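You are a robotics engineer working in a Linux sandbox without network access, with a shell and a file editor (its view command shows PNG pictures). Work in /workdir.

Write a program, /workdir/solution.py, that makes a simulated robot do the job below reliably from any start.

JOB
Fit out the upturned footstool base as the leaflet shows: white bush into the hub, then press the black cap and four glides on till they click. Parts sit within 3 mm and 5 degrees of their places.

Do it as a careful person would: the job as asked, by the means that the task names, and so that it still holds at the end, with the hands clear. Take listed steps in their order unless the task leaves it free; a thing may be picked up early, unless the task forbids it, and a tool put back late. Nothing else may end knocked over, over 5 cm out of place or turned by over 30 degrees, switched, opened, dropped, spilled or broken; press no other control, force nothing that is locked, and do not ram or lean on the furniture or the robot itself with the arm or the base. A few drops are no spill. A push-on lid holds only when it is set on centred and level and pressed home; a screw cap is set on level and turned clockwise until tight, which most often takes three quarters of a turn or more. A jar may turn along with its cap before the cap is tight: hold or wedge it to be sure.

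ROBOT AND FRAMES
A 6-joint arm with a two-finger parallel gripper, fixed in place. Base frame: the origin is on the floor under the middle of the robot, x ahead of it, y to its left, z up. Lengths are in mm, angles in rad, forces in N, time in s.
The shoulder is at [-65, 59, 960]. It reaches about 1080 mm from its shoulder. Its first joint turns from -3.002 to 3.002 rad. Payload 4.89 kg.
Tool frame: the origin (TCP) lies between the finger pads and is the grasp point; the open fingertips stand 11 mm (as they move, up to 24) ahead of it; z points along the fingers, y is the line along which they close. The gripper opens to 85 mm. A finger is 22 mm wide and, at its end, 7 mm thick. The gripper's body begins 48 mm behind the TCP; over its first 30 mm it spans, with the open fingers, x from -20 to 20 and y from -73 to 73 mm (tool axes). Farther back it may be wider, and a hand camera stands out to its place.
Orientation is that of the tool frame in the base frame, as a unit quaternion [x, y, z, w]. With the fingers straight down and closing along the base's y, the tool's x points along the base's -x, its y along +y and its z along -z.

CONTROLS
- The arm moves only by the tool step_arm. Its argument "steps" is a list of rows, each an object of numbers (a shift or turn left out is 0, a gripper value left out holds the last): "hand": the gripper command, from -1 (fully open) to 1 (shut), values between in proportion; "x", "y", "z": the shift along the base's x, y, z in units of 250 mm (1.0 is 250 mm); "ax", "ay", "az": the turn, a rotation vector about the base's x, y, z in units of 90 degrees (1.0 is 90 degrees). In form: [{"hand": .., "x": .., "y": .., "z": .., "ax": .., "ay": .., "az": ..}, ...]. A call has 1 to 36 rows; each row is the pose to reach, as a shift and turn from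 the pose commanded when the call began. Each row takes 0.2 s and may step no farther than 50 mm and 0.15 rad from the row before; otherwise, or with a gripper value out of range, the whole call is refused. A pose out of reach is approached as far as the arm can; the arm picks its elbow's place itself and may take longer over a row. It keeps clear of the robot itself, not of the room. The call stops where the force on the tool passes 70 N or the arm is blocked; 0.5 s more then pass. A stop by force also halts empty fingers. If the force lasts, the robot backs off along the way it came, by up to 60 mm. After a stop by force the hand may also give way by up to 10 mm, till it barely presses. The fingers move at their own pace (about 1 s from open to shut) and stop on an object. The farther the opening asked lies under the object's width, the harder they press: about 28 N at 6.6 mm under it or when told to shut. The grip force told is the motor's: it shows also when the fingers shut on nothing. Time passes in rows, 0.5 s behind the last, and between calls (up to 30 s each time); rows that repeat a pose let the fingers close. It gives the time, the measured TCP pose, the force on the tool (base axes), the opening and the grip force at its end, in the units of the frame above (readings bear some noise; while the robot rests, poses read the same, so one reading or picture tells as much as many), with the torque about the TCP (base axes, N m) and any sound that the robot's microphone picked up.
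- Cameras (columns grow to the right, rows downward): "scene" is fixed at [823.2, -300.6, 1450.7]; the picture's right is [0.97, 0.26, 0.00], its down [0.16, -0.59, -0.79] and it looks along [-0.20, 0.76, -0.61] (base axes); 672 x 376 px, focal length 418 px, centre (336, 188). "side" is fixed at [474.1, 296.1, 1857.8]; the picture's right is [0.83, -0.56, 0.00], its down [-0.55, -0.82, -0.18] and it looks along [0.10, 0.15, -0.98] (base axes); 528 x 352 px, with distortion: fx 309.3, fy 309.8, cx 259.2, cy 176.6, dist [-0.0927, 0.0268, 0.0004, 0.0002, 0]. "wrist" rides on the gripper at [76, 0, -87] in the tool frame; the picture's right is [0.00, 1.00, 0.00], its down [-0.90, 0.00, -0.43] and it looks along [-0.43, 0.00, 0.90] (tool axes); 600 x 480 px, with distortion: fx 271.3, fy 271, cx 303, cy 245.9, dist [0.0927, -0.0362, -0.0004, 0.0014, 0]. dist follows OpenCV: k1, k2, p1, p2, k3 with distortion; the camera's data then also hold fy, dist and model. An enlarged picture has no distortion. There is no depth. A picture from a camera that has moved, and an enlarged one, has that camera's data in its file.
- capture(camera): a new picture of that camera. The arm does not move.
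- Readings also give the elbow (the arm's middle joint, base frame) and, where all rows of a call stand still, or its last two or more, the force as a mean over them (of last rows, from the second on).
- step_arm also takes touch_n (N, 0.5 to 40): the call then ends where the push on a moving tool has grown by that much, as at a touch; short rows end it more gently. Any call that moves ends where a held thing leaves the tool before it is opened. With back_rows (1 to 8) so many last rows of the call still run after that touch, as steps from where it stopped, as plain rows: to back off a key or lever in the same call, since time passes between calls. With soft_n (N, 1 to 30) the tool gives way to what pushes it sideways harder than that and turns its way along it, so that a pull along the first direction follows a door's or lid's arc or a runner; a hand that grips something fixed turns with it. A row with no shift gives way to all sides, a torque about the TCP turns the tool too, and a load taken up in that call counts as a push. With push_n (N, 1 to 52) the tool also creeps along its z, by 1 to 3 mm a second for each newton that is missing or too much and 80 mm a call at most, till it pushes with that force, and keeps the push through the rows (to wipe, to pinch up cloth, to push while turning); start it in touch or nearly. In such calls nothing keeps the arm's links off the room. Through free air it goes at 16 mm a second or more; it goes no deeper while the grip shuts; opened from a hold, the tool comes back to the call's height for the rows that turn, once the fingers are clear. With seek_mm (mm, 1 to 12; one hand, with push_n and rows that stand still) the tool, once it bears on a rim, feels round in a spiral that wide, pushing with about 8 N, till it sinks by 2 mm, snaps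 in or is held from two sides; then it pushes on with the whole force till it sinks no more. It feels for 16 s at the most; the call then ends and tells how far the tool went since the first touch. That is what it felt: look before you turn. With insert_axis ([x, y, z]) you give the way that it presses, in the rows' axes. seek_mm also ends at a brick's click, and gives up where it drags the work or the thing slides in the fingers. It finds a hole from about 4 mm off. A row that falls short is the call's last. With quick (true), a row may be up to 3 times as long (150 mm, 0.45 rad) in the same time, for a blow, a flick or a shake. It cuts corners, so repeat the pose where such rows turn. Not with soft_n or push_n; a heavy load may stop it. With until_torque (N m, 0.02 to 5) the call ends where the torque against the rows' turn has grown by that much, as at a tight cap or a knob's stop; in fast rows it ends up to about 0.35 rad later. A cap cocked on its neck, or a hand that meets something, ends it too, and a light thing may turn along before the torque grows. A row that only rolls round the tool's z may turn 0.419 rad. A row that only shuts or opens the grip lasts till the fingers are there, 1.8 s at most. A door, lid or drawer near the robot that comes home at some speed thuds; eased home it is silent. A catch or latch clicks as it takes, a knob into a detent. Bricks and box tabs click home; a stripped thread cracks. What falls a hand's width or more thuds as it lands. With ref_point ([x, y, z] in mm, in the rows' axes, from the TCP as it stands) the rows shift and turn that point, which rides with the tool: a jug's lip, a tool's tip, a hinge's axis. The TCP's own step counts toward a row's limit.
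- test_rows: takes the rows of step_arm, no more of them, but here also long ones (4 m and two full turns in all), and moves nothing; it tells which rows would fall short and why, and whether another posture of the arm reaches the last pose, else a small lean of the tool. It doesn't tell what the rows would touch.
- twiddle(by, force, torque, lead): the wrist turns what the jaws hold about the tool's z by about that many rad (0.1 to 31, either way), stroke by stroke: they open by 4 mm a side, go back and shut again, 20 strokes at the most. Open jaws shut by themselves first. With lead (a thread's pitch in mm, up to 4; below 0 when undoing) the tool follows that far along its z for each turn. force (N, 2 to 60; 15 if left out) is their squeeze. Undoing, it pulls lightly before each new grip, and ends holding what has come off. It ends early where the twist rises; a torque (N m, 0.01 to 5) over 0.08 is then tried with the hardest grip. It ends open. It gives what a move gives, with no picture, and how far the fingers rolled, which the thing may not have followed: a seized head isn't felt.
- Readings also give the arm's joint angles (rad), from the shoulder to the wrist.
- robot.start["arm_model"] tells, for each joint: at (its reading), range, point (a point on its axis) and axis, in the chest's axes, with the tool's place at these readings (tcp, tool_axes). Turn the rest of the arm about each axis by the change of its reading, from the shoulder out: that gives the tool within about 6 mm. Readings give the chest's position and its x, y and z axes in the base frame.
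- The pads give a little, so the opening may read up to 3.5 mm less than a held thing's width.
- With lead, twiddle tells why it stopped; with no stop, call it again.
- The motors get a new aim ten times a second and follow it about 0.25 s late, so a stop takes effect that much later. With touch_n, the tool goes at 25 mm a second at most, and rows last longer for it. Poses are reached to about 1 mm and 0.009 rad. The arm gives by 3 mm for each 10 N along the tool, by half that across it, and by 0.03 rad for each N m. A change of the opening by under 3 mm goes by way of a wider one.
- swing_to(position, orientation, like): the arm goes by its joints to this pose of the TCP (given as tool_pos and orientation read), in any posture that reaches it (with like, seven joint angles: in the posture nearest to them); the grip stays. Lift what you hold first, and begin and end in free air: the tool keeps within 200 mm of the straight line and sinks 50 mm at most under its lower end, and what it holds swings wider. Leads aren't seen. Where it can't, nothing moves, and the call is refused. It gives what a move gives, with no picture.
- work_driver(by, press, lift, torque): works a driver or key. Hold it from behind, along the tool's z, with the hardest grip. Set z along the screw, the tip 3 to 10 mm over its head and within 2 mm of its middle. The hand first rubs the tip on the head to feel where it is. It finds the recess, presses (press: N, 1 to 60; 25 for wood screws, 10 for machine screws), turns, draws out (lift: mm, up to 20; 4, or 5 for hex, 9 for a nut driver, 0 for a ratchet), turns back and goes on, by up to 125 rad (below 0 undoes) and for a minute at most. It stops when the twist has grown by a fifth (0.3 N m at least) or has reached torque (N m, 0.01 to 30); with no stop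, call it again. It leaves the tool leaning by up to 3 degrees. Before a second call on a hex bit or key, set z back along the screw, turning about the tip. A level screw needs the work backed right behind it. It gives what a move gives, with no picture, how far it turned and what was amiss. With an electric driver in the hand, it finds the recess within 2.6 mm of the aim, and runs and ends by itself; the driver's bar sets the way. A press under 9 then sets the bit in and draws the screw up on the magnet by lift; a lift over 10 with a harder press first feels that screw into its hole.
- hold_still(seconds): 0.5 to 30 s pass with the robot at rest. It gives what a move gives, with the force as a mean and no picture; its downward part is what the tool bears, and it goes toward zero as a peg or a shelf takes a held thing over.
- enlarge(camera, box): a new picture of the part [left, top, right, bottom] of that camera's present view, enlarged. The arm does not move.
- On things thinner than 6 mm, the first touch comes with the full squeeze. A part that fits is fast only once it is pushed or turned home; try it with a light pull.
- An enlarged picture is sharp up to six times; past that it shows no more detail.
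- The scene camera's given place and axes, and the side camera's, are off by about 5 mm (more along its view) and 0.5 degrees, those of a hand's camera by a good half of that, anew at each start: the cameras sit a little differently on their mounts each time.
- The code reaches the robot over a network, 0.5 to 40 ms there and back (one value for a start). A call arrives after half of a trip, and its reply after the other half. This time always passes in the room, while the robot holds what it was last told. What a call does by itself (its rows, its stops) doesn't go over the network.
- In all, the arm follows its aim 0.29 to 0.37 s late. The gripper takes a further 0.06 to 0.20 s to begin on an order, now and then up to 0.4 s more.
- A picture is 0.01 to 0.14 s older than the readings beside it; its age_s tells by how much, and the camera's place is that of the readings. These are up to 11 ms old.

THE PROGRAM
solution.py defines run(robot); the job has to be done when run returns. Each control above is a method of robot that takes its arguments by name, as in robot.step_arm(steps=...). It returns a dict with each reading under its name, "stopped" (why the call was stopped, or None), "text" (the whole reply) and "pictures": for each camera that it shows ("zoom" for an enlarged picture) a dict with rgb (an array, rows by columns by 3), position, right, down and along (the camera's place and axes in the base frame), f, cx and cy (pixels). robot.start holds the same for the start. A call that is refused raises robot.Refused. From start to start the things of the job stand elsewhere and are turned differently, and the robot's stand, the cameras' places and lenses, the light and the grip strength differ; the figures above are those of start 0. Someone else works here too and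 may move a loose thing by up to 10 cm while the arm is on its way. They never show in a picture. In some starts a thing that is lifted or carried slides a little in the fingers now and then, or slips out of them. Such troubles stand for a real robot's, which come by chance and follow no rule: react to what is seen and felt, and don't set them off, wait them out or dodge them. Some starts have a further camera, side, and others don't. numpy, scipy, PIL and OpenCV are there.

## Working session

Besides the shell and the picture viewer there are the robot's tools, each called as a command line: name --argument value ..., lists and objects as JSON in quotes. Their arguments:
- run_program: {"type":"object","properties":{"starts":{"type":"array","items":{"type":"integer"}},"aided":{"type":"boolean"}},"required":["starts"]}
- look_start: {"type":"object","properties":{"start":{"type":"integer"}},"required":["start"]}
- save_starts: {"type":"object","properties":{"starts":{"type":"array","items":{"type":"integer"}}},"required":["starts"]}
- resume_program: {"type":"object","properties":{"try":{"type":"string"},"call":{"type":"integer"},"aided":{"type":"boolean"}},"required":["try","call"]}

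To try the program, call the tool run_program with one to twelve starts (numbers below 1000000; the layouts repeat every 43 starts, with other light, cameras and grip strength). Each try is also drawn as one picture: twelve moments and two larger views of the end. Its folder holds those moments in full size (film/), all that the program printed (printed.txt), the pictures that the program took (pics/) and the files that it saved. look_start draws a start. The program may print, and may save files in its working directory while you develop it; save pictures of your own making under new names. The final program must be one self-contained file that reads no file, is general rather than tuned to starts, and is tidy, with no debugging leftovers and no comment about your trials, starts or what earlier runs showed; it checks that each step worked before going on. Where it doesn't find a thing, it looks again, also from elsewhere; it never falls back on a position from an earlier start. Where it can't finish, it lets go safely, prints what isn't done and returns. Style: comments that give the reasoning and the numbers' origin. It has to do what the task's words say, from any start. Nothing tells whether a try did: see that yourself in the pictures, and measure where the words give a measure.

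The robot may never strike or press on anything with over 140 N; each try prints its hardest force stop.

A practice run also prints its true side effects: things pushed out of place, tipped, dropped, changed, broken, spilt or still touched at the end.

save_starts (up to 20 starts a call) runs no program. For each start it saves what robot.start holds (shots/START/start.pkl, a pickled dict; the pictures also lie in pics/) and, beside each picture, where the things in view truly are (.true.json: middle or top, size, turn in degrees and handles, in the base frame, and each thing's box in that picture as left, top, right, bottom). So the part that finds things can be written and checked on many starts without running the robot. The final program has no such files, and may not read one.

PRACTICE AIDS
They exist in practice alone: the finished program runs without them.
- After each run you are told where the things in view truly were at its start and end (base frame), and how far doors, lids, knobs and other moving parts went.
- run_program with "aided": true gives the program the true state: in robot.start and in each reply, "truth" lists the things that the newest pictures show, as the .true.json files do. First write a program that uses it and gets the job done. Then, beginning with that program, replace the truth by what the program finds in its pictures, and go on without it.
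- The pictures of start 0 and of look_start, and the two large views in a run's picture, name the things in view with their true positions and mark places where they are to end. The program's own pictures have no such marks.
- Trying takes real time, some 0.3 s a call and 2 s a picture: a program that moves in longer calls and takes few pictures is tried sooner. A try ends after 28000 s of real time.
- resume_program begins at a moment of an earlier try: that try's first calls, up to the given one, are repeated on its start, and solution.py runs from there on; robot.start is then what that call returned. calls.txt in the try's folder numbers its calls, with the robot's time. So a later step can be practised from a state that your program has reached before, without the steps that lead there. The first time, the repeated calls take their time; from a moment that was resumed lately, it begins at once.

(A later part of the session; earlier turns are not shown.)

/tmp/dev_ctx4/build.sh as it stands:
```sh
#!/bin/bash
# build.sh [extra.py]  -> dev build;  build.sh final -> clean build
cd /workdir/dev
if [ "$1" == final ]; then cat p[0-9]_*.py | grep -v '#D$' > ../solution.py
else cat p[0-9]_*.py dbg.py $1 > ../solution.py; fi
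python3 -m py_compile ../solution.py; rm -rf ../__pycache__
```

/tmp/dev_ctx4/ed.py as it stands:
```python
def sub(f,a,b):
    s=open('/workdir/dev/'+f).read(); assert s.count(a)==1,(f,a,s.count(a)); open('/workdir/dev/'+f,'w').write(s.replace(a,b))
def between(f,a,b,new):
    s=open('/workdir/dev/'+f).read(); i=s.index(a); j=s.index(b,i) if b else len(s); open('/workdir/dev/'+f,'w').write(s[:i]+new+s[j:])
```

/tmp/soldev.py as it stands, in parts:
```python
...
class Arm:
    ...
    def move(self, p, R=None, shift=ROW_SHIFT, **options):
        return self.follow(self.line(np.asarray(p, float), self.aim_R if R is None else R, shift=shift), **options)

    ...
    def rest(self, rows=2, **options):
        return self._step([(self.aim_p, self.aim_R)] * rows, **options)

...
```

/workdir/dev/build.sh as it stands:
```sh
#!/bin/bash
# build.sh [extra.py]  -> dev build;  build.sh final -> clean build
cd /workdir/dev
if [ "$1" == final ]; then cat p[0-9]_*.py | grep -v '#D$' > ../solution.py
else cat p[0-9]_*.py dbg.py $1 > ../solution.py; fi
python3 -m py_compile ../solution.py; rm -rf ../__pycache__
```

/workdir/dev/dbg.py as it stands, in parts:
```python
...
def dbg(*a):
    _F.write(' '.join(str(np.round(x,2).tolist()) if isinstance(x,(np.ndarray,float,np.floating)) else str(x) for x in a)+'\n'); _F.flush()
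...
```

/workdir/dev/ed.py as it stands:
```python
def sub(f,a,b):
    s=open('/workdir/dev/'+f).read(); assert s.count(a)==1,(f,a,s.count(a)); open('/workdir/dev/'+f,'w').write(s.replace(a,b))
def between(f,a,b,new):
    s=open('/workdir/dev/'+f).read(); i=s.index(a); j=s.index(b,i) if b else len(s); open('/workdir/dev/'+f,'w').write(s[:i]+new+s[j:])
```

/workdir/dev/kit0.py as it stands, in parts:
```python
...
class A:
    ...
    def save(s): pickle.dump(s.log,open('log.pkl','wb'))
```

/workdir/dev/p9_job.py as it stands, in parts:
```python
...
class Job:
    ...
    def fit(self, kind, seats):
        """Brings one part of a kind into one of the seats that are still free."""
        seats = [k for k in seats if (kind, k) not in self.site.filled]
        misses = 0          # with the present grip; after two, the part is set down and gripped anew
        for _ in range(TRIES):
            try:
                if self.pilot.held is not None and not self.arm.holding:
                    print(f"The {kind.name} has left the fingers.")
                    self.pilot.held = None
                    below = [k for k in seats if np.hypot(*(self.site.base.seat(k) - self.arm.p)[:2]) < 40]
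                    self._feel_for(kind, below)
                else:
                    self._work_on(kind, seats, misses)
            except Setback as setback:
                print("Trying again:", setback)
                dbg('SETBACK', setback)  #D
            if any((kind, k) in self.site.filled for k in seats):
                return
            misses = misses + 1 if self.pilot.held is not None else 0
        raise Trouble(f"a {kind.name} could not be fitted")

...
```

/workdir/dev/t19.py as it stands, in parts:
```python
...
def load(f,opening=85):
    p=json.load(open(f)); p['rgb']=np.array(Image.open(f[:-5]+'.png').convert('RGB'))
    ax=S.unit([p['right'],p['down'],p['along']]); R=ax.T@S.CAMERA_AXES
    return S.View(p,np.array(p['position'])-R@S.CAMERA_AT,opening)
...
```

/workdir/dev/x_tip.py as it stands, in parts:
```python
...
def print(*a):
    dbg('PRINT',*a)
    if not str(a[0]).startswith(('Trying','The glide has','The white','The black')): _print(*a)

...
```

```bash
cd /workdir; grep -H "not gripped\|left the fingers" runs/0[2-3]*/printed.txt | cut -c1-120 | tail -40; grep -n "_take" -A26 dev/p9_job.py | sed -n 1,30p
```

```text
runs/027_start48/printed.txt:Trying again: the white bush was not gripped
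runs/027_start50/printed.txt:Trying again: the black cap was not gripped
runs/027_start53/printed.txt:Trying again: the black cap was not gripped
runs/028_start48/printed.txt:Trying again: the white bush was not gripped
runs/028_start56/printed.txt:Trying again: the black cap was not gripped
runs/030_start59/printed.txt:Trying again: the glide was not gripped
runs/032_start74/printed.txt:Trying again: the white bush was not gripped
runs/032_start75/printed.txt:Trying again: the white bush was not gripped
runs/032_start78/printed.txt:Trying again: the black cap was not gripped
runs/032_start81/printed.txt:Trying again: the glide was not gripped
runs/033_start73/printed.txt:The white bush has left the fingers.
runs/037_start116/printed.txt:Trying again: the glide was not gripped
runs/037_start83/printed.txt:The glide has left the fingers.
runs/037_start88/printed.txt:Trying again: the black cap was not gripped
runs/037_start91/printed.txt:Trying again: the glide was not gripped
runs/037_start92/printed.txt:The black cap has left the fingers.
runs/037_start92/printed.txt:The black cap has left the fingers.
235:    def _take(self, grip):
236-        """Goes in along the fingers by touch, grips and lifts. Returns whether the part came up in the fingers."""
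237-        arm, (p, R, _, held) = self.arm, grip
238-        if not (arm.move(p - 10 * R[:, 2], shift=8, touch_n=8) and arm.trim(p - 10 * R[:, 2])):
239-            return False
240-        reached = arm.move(p, shift=3, touch_n=6) or np.linalg.norm(arm.p - p) < 2
241-        dbg(' at', reached, (arm.p - p) @ R, arm.force, str(arm.reply['stopped'])[:30])  #D
242-        if not reached:
243-            return False
244-        held = held._replace(centre=held.centre + (p - arm.p) @ R * [1, 0, 1])          # the fingers will centre it
245-        arm.grip(0)
246-        dbg(' grip', arm.width, arm.force, arm.reply['grasp_force'])  #D
247-        if not arm.holding:
248-            return False
249-        lifted = [(p + height * UP, R) for height in (8, 16, 24, 32)]
250-        straight_up = self.pilot.clearances(lifted, arm.width, held=held).min() > 2
251-        if not arm.move(p + 32 * (UP if straight_up else -R[:, 2]), shift=4, touch_n=10) or not arm.holding:
252-            dbg(' lift', (arm.p - p), arm.width, arm.force, str(arm.reply['stopped'])[:60])  #D
253-            return False
254-        self.pilot.held = held
255-        return True
256-
257-    def pick(self, kind, seats):
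258-        arm = self.arm
259-        part, grip = self._choose(kind, seats)
260-        dbg('PICK', kind.name, part.centre, 'tilt', np.degrees(angle_between(part.axis, UP)), 'lean', np.degrees(angle_between(grip.R[:, 2], -UP)), 'cam', grip.R[2, 0], 'held', grip.held.centre, grip.held.axis, grip.opening)  #D
261-        arm.grip(grip.opening)
--
266:        if not (there and self._take(grip)):
267-            self.failed_grips.append((part.centre, grip.R))
```

resume_program --try "037_start88" --call 147

```text
start 88: the program ran to its end; ended at 197 s after 0 calls; force stops 0; side effects: none; picture: runs/041_start88/film.png
truly, at the start (base frame, mm): white hub bush middle [470.0, 494.0, 763.0], turned 13.0 degrees; black post cap middle [974.0, 301.0, 758.0], turned -86.0 degrees; grey foot glide middle [453.0, 648.0, 751.0], turned -169.0 degrees; grey foot glide middle [622.0, 657.0, 762.0], turned -41.0 degrees; grey foot glide middle [853.0, 295.0, 762.0], turned -99.0 degrees; grey foot glide middle [898.0, 365.0, 762.0], turned -22.0 degrees; footstool base middle [665.0, 410.0, 799.0], turned -45.0 degrees; footstool job board middle [665.0, 410.0, 753.0], turned -45.0 degrees
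truly, at the end (base frame, mm): white hub bush middle [665.0, 410.0, 822.0], turned -4.0 degrees; black post cap middle [884.0, 319.0, 758.0], turned -86.0 degrees; grey foot glide middle [453.0, 648.0, 751.0], turned -169.0 degrees; grey foot glide middle [622.0, 657.0, 762.0], turned -41.0 degrees; grey foot glide middle [853.0, 295.0, 762.0], turned -99.0 degrees; grey foot glide middle [898.0, 365.0, 762.0], turned -22.0 degrees; footstool leaflet middle [942.0, 575.0, 873.0], turned -52.0 degrees; footstool base middle [665.0, 410.0, 799.0], turned -45.0 degrees; footstool job board middle [665.0, 410.0, 753.0], turned -45.0 degrees
None 48.6 196.9 [975.2, 304.7, 776.2]
```

resume_program --try "037_start91" --call 258

```text
start 91: the program ran to its end; ended at 332 s after 0 calls; force stops 0; side effects: none; picture: runs/042_start91/film.png
truly, at the start (base frame, mm): white hub bush middle [488.0, 648.0, 763.0], turned 95.0 degrees; black post cap middle [822.0, 323.0, 758.0], turned -10.0 degrees; grey foot glide middle [392.0, 682.0, 762.0], turned 18.0 degrees; grey foot glide middle [454.0, 716.0, 762.0], turned -31.0 degrees; grey foot glide middle [703.0, 310.0, 762.0], turned 144.0 degrees; grey foot glide middle [723.0, 174.0, 762.0], turned -58.0 degrees
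truly, at the end (base frame, mm): white hub bush middle [559.0, 446.0, 822.0], turned 80.0 degrees; black post cap middle [559.0, 446.0, 842.0], turned 5.0 degrees; grey foot glide middle [353.0, 612.0, 761.0], turned 6.0 degrees; grey foot glide middle [454.0, 716.0, 762.0], turned -31.0 degrees; grey foot glide middle [696.0, 446.0, 847.0], turned 161.0 degrees; grey foot glide middle [559.0, 309.0, 847.0], turned -45.0 degrees; footstool base middle [559.0, 446.0, 799.0], turned -45.0 degrees; footstool job board middle [559.0, 445.0, 753.0], turned -45.0 degrees; footstool leaflet middle [751.0, 678.0, 873.0], turned -47.0 degrees
None 40.7 332.0 [391.5, 681.1, 784.1]
```

```bash
cd /workdir/dev; python3 - <<'E'
from ed import *
sub('p9_job.py','''        if not arm.move(p + 32 * (UP if straight_up else -R[:, 2]), shift=4, touch_n=10) or not arm.holding:
            dbg(' lift', (arm.p - p), arm.width, arm.force, str(arm.reply['stopped'])[:60])  #D
            return False
''','''        width = arm.width
        if not arm.move(p + 32 * (UP if straight_up else -R[:, 2]), shift=4, touch_n=10) or not arm.holding:
            dbg(' lift', (arm.p - p), arm.width, arm.force, str(arm.reply['stopped'])[:60])  #D
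            if arm.width > width - 3:          # it has caught on something: back down, so that it does not fall
                arm.move(p, shift=4, touch_n=3)
            return False
''')
E
cd /workdir; python3 - <<'E'
import glob,json,os
import numpy as np
from PIL import Image, ImageDraw
run='runs/037_start93'
L=[l.split() for l in open(run+'/calls.txt')]
pc=[(int(l[0]),float(l[1])) for l in L if l[3] in('enlarge','capture')]
fs=sorted([f for f in glob.glob(run+'/pics/*.png') if not os.path.basename(f).startswith('000')],key=lambda f:int(os.path.basename(f).split('_')[0]))
sel=[(c,f) for c,f in zip(pc,fs) if 165<=c[0]]
print(len(sel))
im=Image.new('RGB',(1600,800))
for i,(c,f) in enumerate(sel[:40]):
    p=Image.open(f).convert('RGB').resize((200,160)); ImageDraw.Draw(p).text((3,3),str(c),fill='yellow'); im.paste(p,(i%8*200,i//8*160))
im.save('/tmp/a.png')
E
```

```text
26
```

View /tmp/a.png

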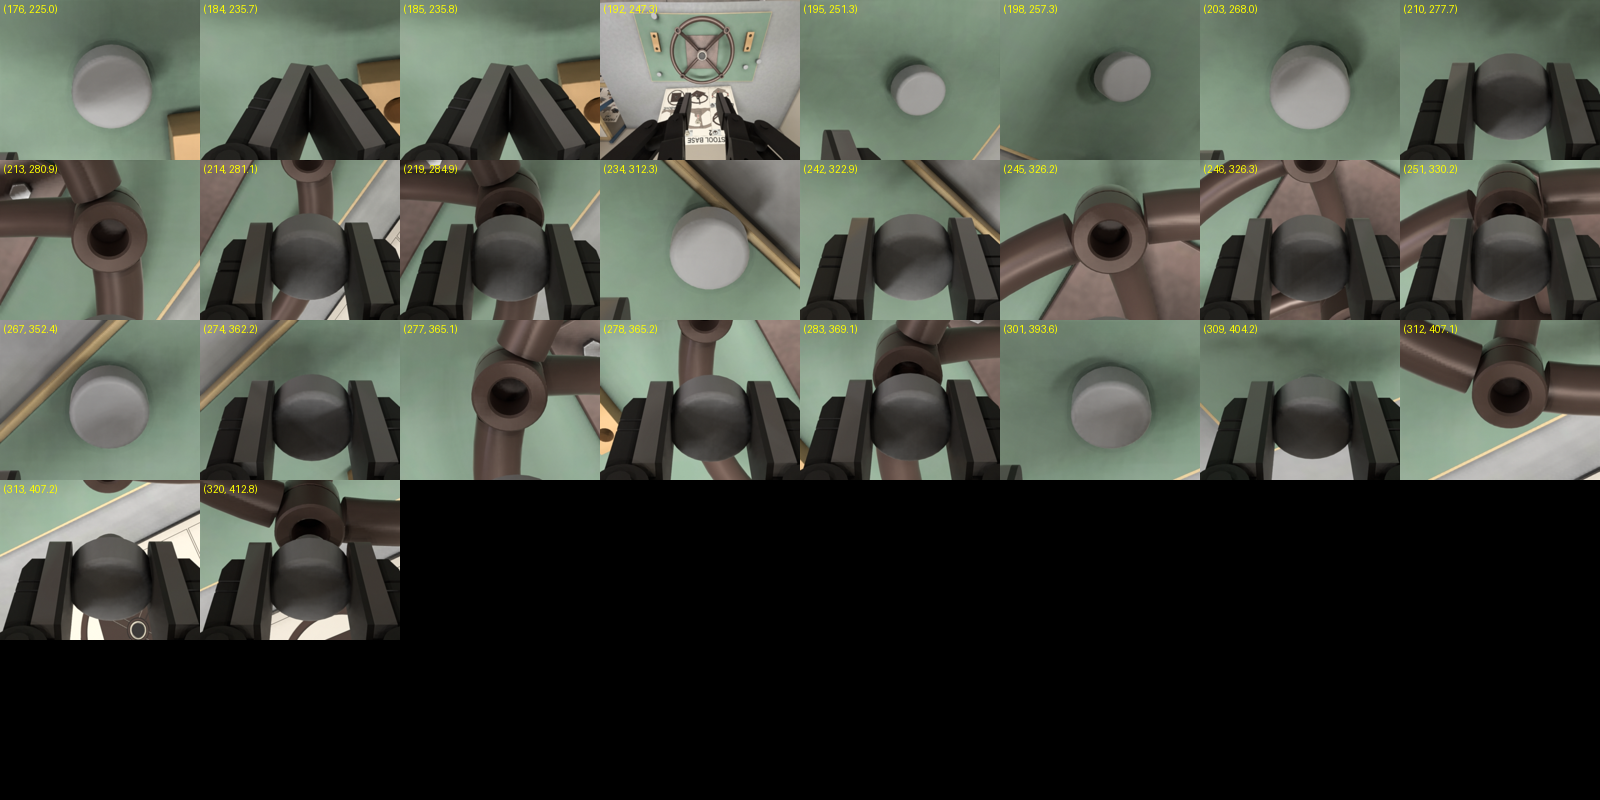

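```bash
cd /workdir; cat > solution.py <<'E'
def run(robot):
    s=robot.start
    print(s['stopped'],s['grip_width'],s['grasp_force'],s['time_s'],s['tool_pos'])
    for h in (1,1,0,1,1,0.5,1):
        s=robot.step_arm(steps=[dict(hand=h)]*2); print(h,s['grip_width'],s['grasp_force'],s['time_s'])
E
sed -n 176,192p runs/037_start93/calls.txt
```

```text
176 225.0 s enlarge
177 227.6 s step_arm
178 228.4 s step_arm
179 229.2 s step_arm
180 230.7 s step_arm
181 232.4 s step_arm
182 234.6 s step_arm
183 235.6 s hold_still
184 235.7 s enlarge
185 235.8 s enlarge
186 238.1 s step_arm
187 240.5 s step_arm
188 242.0 s step_arm
189 243.2 s step_arm
190 246.3 s step_arm
191 247.3 s hold_still
192 247.3 s capture
```

resume_program --try "037_start93" --call 181

```text
start 93: the program ran to its end; ended at 238 s after 7 calls; force stops 0; side effects: fs glide0 is still touched; picture: runs/043_start93/film.png
truly, at the start (base frame, mm): white hub bush middle [564.0, 559.0, 763.0], turned 161.0 degrees; black post cap middle [891.0, 291.0, 758.0], turned -35.0 degrees; grey foot glide middle [480.0, 433.0, 762.0], turned 139.0 degrees; grey foot glide middle [518.0, 619.0, 762.0], turned -176.0 degrees; grey foot glide middle [739.0, 117.0, 762.0], turned -169.0 degrees; grey foot glide middle [956.0, 283.0, 762.0], turned 140.0 degrees
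truly, at the end (base frame, mm): white hub bush middle [700.0, 375.0, 822.0], turned 146.0 degrees; black post cap middle [700.0, 375.0, 841.0], turned -27.0 degrees; grey foot glide middle [480.0, 433.0, 762.0], turned 138.0 degrees; grey foot glide middle [518.0, 619.0, 762.0], turned -176.0 degrees; grey foot glide middle [739.0, 117.0, 762.0], turned -169.0 degrees; grey foot glide middle [956.0, 283.0, 762.0], turned 140.0 degrees; footstool base middle [700.0, 375.0, 799.0], turned -45.0 degrees; footstool job board middle [700.0, 375.0, 753.0], turned -45.0 degrees
None 24.8 42.8 229.0 [480.9, 433.6, 784.1]
1 24.8 42.9 230.1
1 24.8 42.7 231.1
0 43.1 0.0 232.6
1 24.9 42.8 234.2
1 24.9 42.8 235.3
0.5 24.9 14.9 236.3
1 24.9 40.9 237.6
```

```bash
cd /workdir/dev; python3 - <<'E'
from ed import *
sub('p9_job.py','''                dbg('SETBACK', setback)  #D
''','''                dbg('SETBACK', setback)  #D
                self.arm.rest()          # for a fresh reading: fingers that have just lost a part are still closing
''')
E
cd ..; dev/build.sh final; cp solution.py dev/final_D.txt; diff dev/final_C.txt solution.py; awk 'length>120' solution.py; grep -n "dbg\|#D" solution.py
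```

```text
1668a1669
>         width = arm.width
1669a1671,1672
>             if arm.width > width - 3:          # it has caught on something: back down, so that it does not fall
>                 arm.move(p, shift=4, touch_n=3)
1847a1851
>                 self.arm.rest()          # for a fresh reading: fingers that have just lost a part are still closing
```

run_program --starts '[94,95,96,97,98,99,100,101,102,103,104,105]'

```text
start 94: the program ran to its end; ended at 465 s after 340 calls; force stops 0; side effects: none; picture: runs/044_start94/film.png
truly, at the start (base frame, mm): white hub bush middle [441.0, 694.0, 763.0], turned -57.0 degrees; black post cap middle [718.0, 210.0, 758.0], turned -66.0 degrees; grey foot glide middle [315.0, 511.0, 762.0], turned -152.0 degrees; grey foot glide middle [332.0, 623.0, 762.0], turned 141.0 degrees; grey foot glide middle [742.0, 116.0, 751.0], turned 127.0 degrees; grey foot glide middle [722.0, 303.0, 762.0], turned 148.0 degrees
truly, at the end (base frame, mm): white hub bush middle [559.0, 446.0, 822.0], turned -75.0 degrees; black post cap middle [559.0, 446.0, 841.0], turned -35.0 degrees; grey foot glide middle [422.0, 446.0, 847.0], turned -170.0 degrees; grey foot glide middle [559.0, 583.0, 847.0], turned 126.0 degrees; grey foot glide middle [559.0, 309.0, 847.0], turned 170.0 degrees; grey foot glide middle [696.0, 446.0, 847.0], turned 165.0 degrees; footstool base middle [559.0, 446.0, 799.0], turned -45.0 degrees; footstool job board middle [559.0, 445.0, 753.0], turned -45.0 degrees; footstool leaflet middle [785.0, 668.0, 873.0], turned -54.0 degrees
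The bush, the cap and the four glides are fitted.

start 95: the program ran to its end; ended at 1782 s after 1049 calls; force stops 0; side effects: fs cap on the floor; picture: runs/044_start95/film.png
truly, at the start (base frame, mm): white hub bush middle [517.0, 650.0, 757.0], turned 141.0 degrees; black post cap middle [911.0, 155.0, 758.0], turned -42.0 degrees; grey foot glide middle [412.0, 356.0, 762.0], turned -169.0 degrees; grey foot glide middle [582.0, 583.0, 762.0], turned -178.0 degrees; grey foot glide middle [915.0, 280.0, 762.0], turned -128.0 degrees; grey foot glide middle [799.0, 215.0, 762.0], turned 39.0 degrees; footstool base middle [665.0, 339.0, 799.0], turned -45.0 degrees; footstool job board middle [665.0, 339.0, 753.0], turned -45.0 degrees
truly, at the end (base frame, mm): white hub bush middle [665.0, 339.0, 822.0], turned 75.0 degrees; black post cap middle [2763.0, -1772.0, 7.0], turned -56.0 degrees; grey foot glide middle [412.0, 356.0, 762.0], turned -169.0 degrees; grey foot glide middle [582.0, 583.0, 762.0], turned -178.0 degrees; grey foot glide middle [915.0, 280.0, 762.0], turned -128.0 degrees; grey foot glide middle [799.0, 215.0, 762.0], turned 39.0 degrees; footstool base middle [665.0, 339.0, 799.0], turned -45.0 degrees; footstool job board middle [665.0, 339.0, 753.0], turned -45.0 degrees; footstool leaflet middle [924.0, 523.0, 873.0], turned -38.0 degrees
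Trying again: the black cap does not sit squarely in the fingers
The black cap has left the fingers.
Stopped: a black cap was not found. Not fitted: black cap, glide, glide, glide, glide.

start 96: the program ran to its end; ended at 463 s after 332 calls; force stops 0; side effects: none; picture: runs/044_start96/film.png
truly, at the start (base frame, mm): white hub bush middle [339.0, 583.0, 763.0], turned 14.0 degrees; black post cap middle [914.0, 383.0, 758.0], turned 115.0 degrees; grey foot glide middle [366.0, 475.0, 762.0], turned 164.0 degrees; grey foot glide middle [442.0, 638.0, 763.0], turned -155.0 degrees; grey foot glide middle [769.0, 206.0, 762.0], turned 91.0 degrees; grey foot glide middle [825.0, 233.0, 762.0], turned 48.0 degrees; footstool base middle [629.0, 445.0, 799.0], turned -45.0 degrees; footstool job board middle [629.0, 445.0, 753.0], turned -45.0 degrees
truly, at the end (base frame, mm): white hub bush middle [629.0, 446.0, 822.0], turned -15.0 degrees; black post cap middle [629.0, 446.0, 841.0], turned 127.0 degrees; grey foot glide middle [492.0, 446.0, 847.0], turned 149.0 degrees; grey foot glide middle [629.0, 583.0, 847.0], turned -163.0 degrees; grey foot glide middle [766.0, 446.0, 847.0], turned 110.0 degrees; grey foot glide middle [630.0, 309.0, 847.0], turned 62.0 degrees; footstool base middle [629.0, 446.0, 799.0], turned -45.0 degrees; footstool job board middle [629.0, 446.0, 753.0], turned -45.0 degrees; footstool leaflet middle [825.0, 715.0, 873.0], turned -52.0 degrees
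The bush, the cap and the four glides are fitted.

start 97: the program ran to its end; ended at 482 s after 357 calls; force stops 0; side effects: none; picture: runs/044_start97/film.png
truly, at the start (base frame, mm): white hub bush middle [559.0, 713.0, 763.0], turned -5.0 degrees; black post cap middle [873.0, 286.0, 758.0], turned -70.0 degrees; grey foot glide middle [357.0, 510.0, 762.0], turned -74.0 degrees; grey foot glide middle [374.0, 592.0, 762.0], turned 94.0 degrees; grey foot glide middle [680.0, 198.0, 762.0], turned -75.0 degrees; grey foot glide middle [816.0, 209.0, 762.0], turned -80.0 degrees; footstool base middle [629.0, 445.0, 799.0], turned -45.0 degrees; footstool job board middle [629.0, 445.0, 753.0], turned -45.0 degrees
truly, at the end (base frame, mm): white hub bush middle [630.0, 445.0, 822.0], turned -19.0 degrees; black post cap middle [629.0, 445.0, 841.0], turned -56.0 degrees; grey foot glide middle [492.0, 446.0, 847.0], turned -89.0 degrees; grey foot glide middle [629.0, 582.0, 847.0], turned -157.0 degrees; grey foot glide middle [629.0, 308.0, 847.0], turned -60.0 degrees; grey foot glide middle [766.0, 445.0, 847.0], turned -63.0 degrees; footstool base middle [629.0, 445.0, 799.0], turned -45.0 degrees; footstool leaflet middle [807.0, 715.0, 873.0], turned -41.0 degrees; footstool job board middle [629.0, 445.0, 753.0], turned -45.0 degrees
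Trying again: the glide is not where it was
The bush, the cap and the four glides are fitted.

start 98: the program ran to its end; ended at 397 s after 304 calls; force stops 0; side effects: none; picture: runs/044_start98/film.png
truly, at the start (base frame, mm): white hub bush middle [617.0, 645.0, 763.0], turned -155.0 degrees; black post cap middle [776.0, 270.0, 758.0], turned -139.0 degrees; grey foot glide middle [442.0, 381.0, 751.0], turned -129.0 degrees; grey foot glide middle [380.0, 484.0, 762.0], turned 75.0 degrees; grey foot glide middle [856.0, 330.0, 762.0], turned -75.0 degrees; grey foot glide middle [896.0, 292.0, 762.0], turned 0.0 degrees; footstool base middle [665.0, 410.0, 799.0], turned -45.0 degrees; footstool job board middle [665.0, 410.0, 753.0], turned -45.0 degrees
truly, at the end (base frame, mm): white hub bush middle [664.0, 410.0, 822.0], turned -168.0 degrees; black post cap middle [665.0, 410.0, 841.0], turned -124.0 degrees; grey foot glide middle [528.0, 410.0, 847.0], turned -128.0 degrees; grey foot glide middle [665.0, 547.0, 847.0], turned 62.0 degrees; grey foot glide middle [802.0, 410.0, 847.0], turned -76.0 degrees; grey foot glide middle [665.0, 273.0, 847.0], turned 1.0 degrees; footstool base middle [665.0, 410.0, 799.0], turned -45.0 degrees; footstool job board middle [665.0, 410.0, 753.0], turned -45.0 degrees; footstool leaflet middle [930.0, 596.0, 873.0], turned -38.0 degrees
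The bush, the cap and the four glides are fitted.

start 99: the program ran to its end; ended at 553 s after 397 calls; force stops 0; side effects: none; picture: runs/044_start99/film.png
truly, at the start (base frame, mm): white hub bush middle [483.0, 761.0, 757.0], turned -154.0 degrees; black post cap middle [694.0, 205.0, 758.0], turned -130.0 degrees; grey foot glide middle [571.0, 740.0, 762.0], turned 158.0 degrees; grey foot glide middle [350.0, 497.0, 762.0], turned -121.0 degrees; grey foot glide middle [739.0, 301.0, 762.0], turned -127.0 degrees; grey foot glide middle [934.0, 358.0, 762.0], turned 160.0 degrees; footstool base middle [629.0, 445.0, 799.0], turned -45.0 degrees; footstool job board middle [629.0, 445.0, 753.0], turned -45.0 degrees
truly, at the end (base frame, mm): white hub bush middle [629.0, 445.0, 822.0], turned 135.0 degrees; black post cap middle [629.0, 446.0, 842.0], turned -115.0 degrees; grey foot glide middle [492.0, 446.0, 847.0], turned 150.0 degrees; grey foot glide middle [629.0, 308.0, 847.0], turned -150.0 degrees; grey foot glide middle [629.0, 582.0, 847.0], turned 160.0 degrees; grey foot glide middle [766.0, 445.0, 847.0], turned 165.0 degrees; footstool base middle [629.0, 445.0, 799.0], turned -45.0 degrees; footstool job board middle [629.0, 445.0, 753.0], turned -45.0 degrees; footstool leaflet middle [914.0, 582.0, 873.0], turned -48.0 degrees
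Trying again: the glide was not gripped
The bush, the cap and the four glides are fitted.

start 100: the program ran to its end; ended at 446 s after 339 calls; force stops 0; side effects: none; picture: runs/044_start100/film.png
truly, at the start (base frame, mm): white hub bush middle [515.0, 663.0, 763.0], turned 113.0 degrees; black post cap middle [895.0, 287.0, 758.0], turned -118.0 degrees; grey foot glide middle [441.0, 580.0, 762.0], turned -148.0 degrees; grey foot glide middle [525.0, 551.0, 762.0], turned -74.0 degrees; grey foot glide middle [852.0, 339.0, 762.0], turned -151.0 degrees; grey foot glide middle [804.0, 217.0, 762.0], turned 120.0 degrees; footstool base middle [629.0, 375.0, 799.0], turned -45.0 degrees; footstool job board middle [629.0, 375.0, 753.0], turned -45.0 degrees
truly, at the end (base frame, mm): white hub bush middle [630.0, 375.0, 822.0], turned 82.0 degrees; black post cap middle [629.0, 375.0, 841.0], turned -114.0 degrees; grey foot glide middle [492.0, 375.0, 847.0], turned -172.0 degrees; grey foot glide middle [629.0, 512.0, 847.0], turned -75.0 degrees; grey foot glide middle [629.0, 238.0, 847.0], turned -152.0 degrees; grey foot glide middle [766.0, 375.0, 847.0], turned 136.0 degrees; footstool base middle [629.0, 375.0, 799.0], turned -45.0 degrees; footstool job board middle [629.0, 375.0, 753.0], turned -45.0 degrees
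Trying again: the black cap was not gripped
The bush, the cap and the four glides are fitted.

start 101: the program ran to its end; ended at 514 s after 381 calls; force stops 0; side effects: none; picture: runs/044_start101/film.png
truly, at the start (base frame, mm): white hub bush middle [425.0, 508.0, 763.0], turned -11.0 degrees; black post cap middle [634.0, 188.0, 754.0], turned -150.0 degrees; grey foot glide middle [336.0, 528.0, 762.0], turned 130.0 degrees; grey foot glide middle [330.0, 602.0, 751.0], turned 24.0 degrees; grey foot glide middle [887.0, 248.0, 751.0], turned -157.0 degrees; grey foot glide middle [703.0, 232.0, 762.0], turned -76.0 degrees; footstool base middle [629.0, 445.0, 799.0], turned -45.0 degrees; footstool job board middle [629.0, 445.0, 753.0], turned -45.0 degrees
truly, at the end (base frame, mm): white hub bush middle [629.0, 446.0, 822.0], turned -15.0 degrees; black post cap middle [629.0, 445.0, 841.0], turned -120.0 degrees; grey foot glide middle [492.0, 446.0, 847.0], turned 117.0 degrees; grey foot glide middle [629.0, 582.0, 847.0], turned 44.0 degrees; grey foot glide middle [766.0, 445.0, 847.0], turned -142.0 degrees; grey foot glide middle [629.0, 308.0, 847.0], turned -63.0 degrees; footstool base middle [629.0, 445.0, 799.0], turned -45.0 degrees; footstool leaflet middle [847.0, 659.0, 873.0], turned -49.0 degrees; footstool job board middle [629.0, 445.0, 753.0], turned -45.0 degrees
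The bush, the cap and the four glides are fitted.

start 102: the program ran to its end; ended at 411 s after 315 calls; force stops 0; side effects: none; picture: runs/044_start102/film.png
truly, at the start (base frame, mm): white hub bush middle [713.0, -449.0, 763.0], turned 53.0 degrees; black post cap middle [205.0, -607.0, 758.0], turned 91.0 degrees; grey foot glide middle [625.0, -488.0, 762.0], turned -179.0 degrees; grey foot glide middle [616.0, -436.0, 762.0], turned -179.0 degrees; grey foot glide middle [229.0, -555.0, 762.0], turned 132.0 degrees; grey foot glide middle [111.0, -438.0, 762.0], turned 123.0 degrees; footstool base middle [420.0, -460.0, 799.0], turned 180.0 degrees
truly, at the end (base frame, mm): white hub bush middle [420.0, -460.0, 822.0], turned 37.0 degrees; black post cap middle [420.0, -460.0, 841.0], turned 131.0 degrees; grey foot glide middle [517.0, -557.0, 847.0], turned 169.0 degrees; grey foot glide middle [517.0, -363.0, 847.0], turned -179.0 degrees; grey foot glide middle [323.0, -557.0, 847.0], turned 147.0 degrees; grey foot glide middle [323.0, -363.0, 847.0], turned 153.0 degrees; footstool base middle [420.0, -460.0, 799.0], turned -180.0 degrees; footstool job board middle [420.0, -460.0, 753.0], turned 180.0 degrees
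The bush, the cap and the four glides are fitted.

start 103: the program ran to its end; ended at 403 s after 306 calls; force stops 0; side effects: none; picture: runs/044_start103/film.png
truly, at the start (base frame, mm): white hub bush middle [526.0, 617.0, 763.0], turned 32.0 degrees; black post cap middle [735.0, 59.0, 758.0], turned -26.0 degrees; grey foot glide middle [370.0, 400.0, 762.0], turned -114.0 degrees; grey foot glide middle [375.0, 490.0, 761.0], turned 47.0 degrees; grey foot glide middle [773.0, 254.0, 762.0], turned -147.0 degrees; grey foot glide middle [820.0, 170.0, 762.0], turned 37.0 degrees; footstool base middle [594.0, 339.0, 799.0], turned -45.0 degrees; footstool job board middle [594.0, 339.0, 753.0], turned -45.0 degrees
truly, at the end (base frame, mm): white hub bush middle [594.0, 339.0, 822.0], turned 3.0 degrees; black post cap middle [594.0, 340.0, 841.0], turned 4.0 degrees; grey foot glide middle [457.0, 340.0, 847.0], turned -130.0 degrees; grey foot glide middle [594.0, 477.0, 847.0], turned 9.0 degrees; grey foot glide middle [731.0, 339.0, 847.0], turned -147.0 degrees; grey foot glide middle [594.0, 203.0, 847.0], turned 37.0 degrees; footstool base middle [594.0, 340.0, 799.0], turned -45.0 degrees; footstool job board middle [594.0, 339.0, 753.0], turned -45.0 degrees; footstool leaflet middle [884.0, 501.0, 873.0], turned -46.0 degrees
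The bush, the cap and the four glides are fitted.

start 104: the program ran to its end; ended at 507 s after 361 calls; force stops 0; side effects: none; picture: runs/044_start104/film.png
truly, at the start (base frame, mm): white hub bush middle [552.0, 627.0, 763.0], turned 137.0 degrees; black post cap middle [758.0, 311.0, 758.0], turned 83.0 degrees; grey foot glide middle [501.0, 710.0, 762.0], turned -109.0 degrees; grey foot glide middle [573.0, 677.0, 762.0], turned -151.0 degrees; grey foot glide middle [878.0, 239.0, 751.0], turned -105.0 degrees; grey foot glide middle [897.0, 312.0, 762.0], turned -103.0 degrees
truly, at the end (base frame, mm): white hub bush middle [700.0, 516.0, 822.0], turned 119.0 degrees; black post cap middle [700.0, 516.0, 841.0], turned 109.0 degrees; grey foot glide middle [700.0, 653.0, 847.0], turned 88.0 degrees; grey foot glide middle [563.0, 516.0, 847.0], turned -160.0 degrees; grey foot glide middle [837.0, 516.0, 847.0], turned 149.0 degrees; grey foot glide middle [700.0, 379.0, 847.0], turned -88.0 degrees; footstool base middle [700.0, 516.0, 799.0], turned -45.0 degrees; footstool leaflet middle [987.0, 697.0, 873.0], turned -33.0 degrees; footstool job board middle [700.0, 516.0, 753.0], turned -45.0 degrees
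Trying again: the glide was not gripped
The bush, the cap and the four glides are fitted.

start 105: the program ran to its end; ended at 429 s after 316 calls; force stops 0; side effects: none; picture: runs/044_start105/film.png
truly, at the start (base frame, mm): white hub bush middle [413.0, 587.0, 763.0], turned -132.0 degrees; black post cap middle [812.0, 386.0, 758.0], turned 103.0 degrees; grey foot glide middle [329.0, 629.0, 762.0], turned -67.0 degrees; grey foot glide middle [544.0, 783.0, 762.0], turned 147.0 degrees; grey foot glide middle [861.0, 434.0, 762.0], turned 170.0 degrees; grey foot glide middle [938.0, 418.0, 762.0], turned -20.0 degrees
truly, at the end (base frame, mm): white hub bush middle [630.0, 516.0, 822.0], turned -151.0 degrees; black post cap middle [629.0, 516.0, 841.0], turned 117.0 degrees; grey foot glide middle [492.0, 516.0, 847.0], turned -79.0 degrees; grey foot glide middle [630.0, 653.0, 847.0], turned 133.0 degrees; grey foot glide middle [766.0, 516.0, 847.0], turned 172.0 degrees; grey foot glide middle [629.0, 379.0, 847.0], turned -13.0 degrees; footstool base middle [629.0, 516.0, 799.0], turned -45.0 degrees; footstool leaflet middle [827.0, 766.0, 873.0], turned -36.0 degrees; footstool job board middle [629.0, 516.0, 753.0], turned -45.0 degrees
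The bush, the cap and the four glides are fitted.
```

```bash
cd /workdir; cat > dev/strip.py <<'E'
import glob,json,os,sys
import numpy as np
from PIL import Image, ImageDraw
run='/workdir/runs/'+sys.argv[1]; a,b=int(sys.argv[2]),int(sys.argv[3])
L=[l.split() for l in open(run+'/calls.txt')]
t=[float(l[1]) for l in L]
print(' '.join('%s:%s%.1f'%(l[0],l[3][0],t[i]-t[i-1]) for i,l in enumerate(L) if a<=int(l[0])<=b))
pc=[(int(l[0]),float(l[1])) for l in L if l[3] in('enlarge','capture')]
fs=sorted([f for f in glob.glob(run+'/pics/*.png') if not os.path.basename(f).startswith('000')],key=lambda f:int(os.path.basename(f).split('_')[0]))
sel=[(c,f) for c,f in zip(pc,fs) if a<=c[0]<=b][:32]
im=Image.new('RGB',(1600,160*((len(sel)+7)//8)))
for i,(c,f) in enumerate(sel):
    p=Image.open(f).convert('RGB').resize((200,160)); ImageDraw.Draw(p).text((3,3),str(c),fill='yellow'); im.paste(p,(i%8*200,i//8*160))
im.save('/tmp/a.png')
E
python3 dev/strip.py 044_start95 105 215
```

```text
105:s0.8 106:s1.5 107:s1.7 108:s2.2 109:h1.0 110:e0.0 111:s2.0 112:s2.5 113:s1.4 114:s1.3 115:s1.5 116:h1.0 117:e0.0 118:s4.3 119:h1.0 120:e0.0 121:s7.0 122:s3.4 123:h1.0 124:e0.0 125:s3.5 126:s0.9 127:s1.4 128:s1.5 129:s2.3 130:h1.0 131:e0.0 132:s1.7 133:s1.2 134:s3.1 135:s0.9 136:h1.0 137:e0.0 138:e0.0 139:s1.2 140:s0.9 141:s0.9 142:h1.0 143:e0.0 144:s3.7 145:s1.5 146:s1.3 147:s1.6 148:s2.6 149:s0.8 150:s0.9 151:s0.9 152:s0.8 153:s4.3 154:s1.6 155:s1.6 156:s2.8 157:s1.0 158:s3.6 159:s1.0 160:h1.0 161:e0.0 162:s2.6 163:s0.8 164:s0.9 165:s1.5 166:s1.6 167:s2.4 168:h1.1 169:e0.0 170:s1.4 171:s2.2 172:s1.9 173:h1.0 174:e0.0 175:e0.0 176:s0.9 177:s1.2 178:s0.9 179:s0.8 180:s3.0 181:s1.3 182:s1.3 183:h1.0 184:e0.0 185:s6.6 186:h1.0 187:e0.0 188:s6.1 189:h1.0 190:e0.0 191:s2.3 192:h1.0 193:e0.0 194:s2.6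 195:h1.0 196:e0.0 197:s3.2 198:h1.0 199:e0.0 200:s3.2 201:h1.1 202:e0.0 203:s2.6 204:h1.0 205:e0.0 206:s4.1 207:h1.0 208:e0.0 209:s2.1 210:h1.0 211:e0.0 212:s5.4 213:h1.0 214:e0.0 215:s2.8
```

View /tmp/a.png

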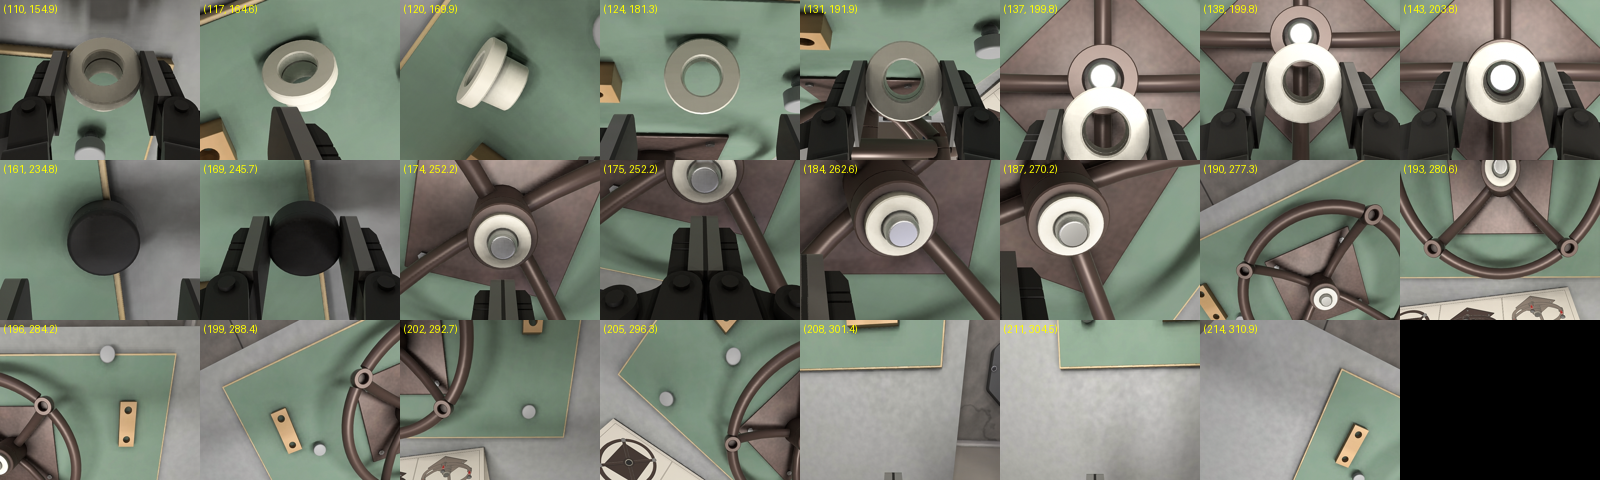

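```bash
cd /workdir; cat > /tmp/where.py <<'E'
import glob,json,os,sys
import numpy as np
def show(run,a,b):
    run='/workdir/runs/'+run
    L=[l.split() for l in open(run+'/calls.txt')]
    pc=[(int(l[0]),float(l[1])) for l in L if l[3] in('enlarge','capture')]
    fs=sorted([f for f in glob.glob(run+'/pics/*.json') if not os.path.basename(f).startswith('000')],key=lambda f:int(os.path.basename(f).split('_')[0]))
    for c,f in zip(pc,fs):
        if a<=c[0]<=b:
            j=json.load(open(f)); d=np.array(j['along'])+np.array(j['right'])*(300-j['cx'])/j['f']+np.array(j['down'])*(240-j['cy'])/j['f']
            p=np.array(j['position']); q=p+d*(760-p[2])/d[2]
            print(c[0],np.round(q[:2]).astype(int).tolist(),'camz',round(p[2]),end=' | ')
    print()
show(sys.argv[1],int(sys.argv[2]),int(sys.argv[3]))
E
echo 93; python3 /tmp/where.py 037_start93 170 215; echo 92; python3 /tmp/where.py 037_start92 130 340; echo 83; python3 /tmp/where.py 037_start83 170 340; grep -h -B3 -A14 "left the fingers" runs/033_start73/dbg.txt | cut -c1-170; grep -h -B4 -A8 "^ lift" runs/024_start19/dbg.txt | cut -c1-170
```

```text
93
176 [481, 435] camz 926 | 184 [500, 448] camz 902 | 185 [500, 448] camz 902 | 192 [817, 483] camz 1278 | 195 [581, 597] camz 966 | 198 [579, 596] camz 968 | 203 [584, 598] camz 925 | 210 [606, 598] camz 902 | 213 [735, 505] camz 1011 | 214 [804, 486] camz 1011 | 
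92
141 [915, 461] camz 938 | 149 [911, 455] camz 919 | 155 [850, 417] camz 1117 | 158 [868, 427] camz 993 | 161 [866, 438] camz 964 | 167 [869, 429] camz 933 | 174 [870, 433] camz 926 | 180 [852, 415] camz 1117 | 183 [868, 426] camz 993 | 186 [878, 423] camz 963 | 190 [866, 428] camz 931 | 199 [861, 411] camz 916 | 210 [314, 674] camz 961 | 213 [314, 668] camz 962 | 217 [312, 670] camz 930 | 226 [305, 669] camz 910 | 233 [318, 673] camz 962 | 236 [318, 661] camz 962 | 240 [323, 638] camz 814 | 248 [323, 750] camz 808 | 255 [319, 676] camz 991 | 258 [315, 676] camz 963 | 262 [314, 675] camz 872 | 272 [357, 700] camz 854 | 279 [321, 674] camz 988 | 282 [310, 675] camz 961 | 286 [314, 675] camz 909 | 296 [334, 675] camz 884 | 300 [689, 469] camz 998 | 301 [753, 430] camz 998 | 307 [723, 448] camz 960 | 324 [829, 280] camz 925 | 332 [813, 297] camz 902 | 335 [634, 365] camz 1012 | 336 [568, 400] camz 1012 | 
83
174 [804, 365] camz 927 | 182 [825, 364] camz 902 | 188 [863, 383] camz 924 | 196 [886, 383] camz 903 | 199 [806, 447] camz 1012 | 200 [876, 445] camz 1012 | 206 [842, 446] camz 974 | 222 [550, 689] camz 926 | 230 [572, 689] camz 904 | 233 [665, 574] camz 1016 | 234 [736, 555] camz 1016 | 241 [701, 565] camz 975 | 256 [364, 594] camz 925 | 264 [384, 594] camz 902 | 267 [528, 438] camz 1013 | 268 [601, 417] camz 1013 | 273 [566, 427] camz 972 | 287 [438, 505] camz 1119 | 290 [565, 378] camz 1116 | 293 [570, 642] camz 1119 | 296 [698, 514] camz 1117 | 299 [751, 397] camz 991 | 302 [751, 395] camz 964 | 306 [746, 395] camz 871 | 315 [710, 415] camz 851 | 320 [637, 306] camz 1027 | 321 [596, 331] camz 1027 | 326 [622, 315] camz 1000 | 
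PICK white bush [703.25, 542.38, 769.36] tilt 0.0 lean 17.19 cam 0.07 held [3.44, 2.17, 22.36] [0.07, -0.29, -0.96] 56.33
 pre 45 0.97 [-0.25, -0.14, -0.13] TRUE  bush d=[0.0, 0.2, 1.2] tilt 0
 at True [0.67, -0.14, -0.96] [0.1, -0.2, -1.8] None
 grip 38.7 [0.14, -0.02, 0.15] 23.7
 lift [-5.6, 2.66, 21.1] 7.9 [-1.7, 0.3, 5.9] stopped in row 7: the held thing left the tool; the commande
 insp [703.25, 542.38, 769.36] 46 (' bush', 0.82, 110, 69) ('glide', 0.59, 11, 84) ('glide', 0.58, 7, 25)
 insp [696.45, 550.42, 773.99] 47 (' bush', 0.88, 127, 69) ('glide', 0.5, 0, 92) ('k cap', 0.43, -10, 88)
   both white bush [696.32, 550.32, 774.51] 69.5 0.86 242.0 TRUE  bush d=[0.3, 0.3, 1.5] tilt 69
PRINT Trying again: the white bush was not gripped
SETBACK the white bush was not gripped
DRAG [67.03, 34.25, 22.22] 69.5 [-18.89, 13.77, -0.0] 0.0
 touched [1.19, -0.75, -2.41] [-0.8, 0.4, 0.5]
 dragged [-18.21, 12.95, -2.11] [-0.8, 0.0, 1.0] None
```

```bash
cd /workdir; python3 - <<'E'
import glob,json,os
from PIL import Image
def pic(run,call):
    run='/workdir/runs/'+run
    L=[l.split() for l in open(run+'/calls.txt')]
    pc=[int(l[0]) for l in L if l[3] in('enlarge','capture')]
    fs=sorted([f for f in glob.glob(run+'/pics/*.png') if not os.path.basename(f).startswith('000')],key=lambda f:int(os.path.basename(f).split('_')[0]))
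    return Image.open(fs[pc.index(call)]).convert('RGB')
im=Image.new('RGB',(1800,480))
im.paste(pic('037_start93',184),(0,0)); im.paste(pic('037_start93',192),(600,0)); im.paste(pic('044_start95',175),(1200,0)); im.save('/tmp/a.png')
E
python3 /tmp/where.py 037_start93 216 340; python3 dev/strip.py 032_start71 90 175 >/tmp/o.txt; cat /tmp/o.txt; cp /tmp/a.png /tmp/b.png; python3 - <<'E'
import glob,json,os
from PIL import Image
def pic(run,call):
    run='/workdir/runs/'+run
    L=[l.split() for l in open(run+'/calls.txt')]
    pc=[int(l[0]) for l in L if l[3] in('enlarge','capture')]
    fs=sorted([f for f in glob.glob(run+'/pics/*.png') if not os.path.basename(f).startswith('000')],key=lambda f:int(os.path.basename(f).split('_')[0]))
    return Image.open(fs[pc.index(call)]).convert('RGB')
im=Image.new('RGB',(1800,480))
im.paste(pic('037_start93',184),(0,0)); im.paste(pic('037_start93',192),(600,0)); im.paste(pic('044_start95',175),(1200,0)); im.save('/tmp/a.png')
E
```

```text
219 [770, 495] camz 973 | 234 [520, 620] camz 925 | 242 [542, 619] camz 902 | 245 [599, 368] camz 1010 | 246 [667, 347] camz 1010 | 251 [634, 357] camz 973 | 267 [740, 118] camz 927 | 274 [762, 117] camz 902 | 277 [736, 248] camz 1012 | 278 [804, 268] camz 1012 | 283 [771, 259] camz 973 | 301 [958, 284] camz 912 | 309 [985, 292] camz 892 | 312 [885, 389] camz 1004 | 313 [967, 411] camz 1004 | 320 [928, 400] camz 963 | 
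90:s3.4 91:h1.0 92:e0.0 93:s5.6 94:h1.0 95:e0.0 96:s4.8 97:h1.0 98:e0.0 99:s3.0 100:h1.0 101:e0.0 102:s1.9 103:h1.0 104:e0.0 105:s4.5 106:h1.0 107:e0.0 108:s11.0 109:s1.0 110:s3.5 111:s1.3 112:h1.0 113:e0.0 114:s2.6 115:s0.9 116:s0.8 117:s1.5 118:s1.9 119:s2.3 120:h1.0 121:e0.0 122:e0.2 123:s2.0 124:s3.8 125:s0.9 126:s2.8 127:s1.3 128:s1.5 129:s3.2 130:h1.0 131:c0.0 132:s2.8 133:h1.0 134:e0.0 135:s3.8 136:h1.1 137:e0.0 138:s6.2 139:s3.5 140:h1.0 141:e0.0 142:s2.6 143:s0.9 144:s0.9 145:s1.4 146:s1.7 147:s2.3 148:h1.0 149:e0.0 150:s2.0 151:s3.1 152:h1.0 153:e0.0 154:e0.1 155:s1.2 156:s0.9 157:s0.8 158:s0.9 159:s0.9 160:h1.0 161:e0.0 162:s3.7 163:s1.5 164:s1.5 165:s1.6 166:s1.7 167:s4.2 168:s1.7 169:s1.7 170:s4.1 171:s1.0 172:s2.5 173:s1.3 174:h1.0 175:e0.0
```

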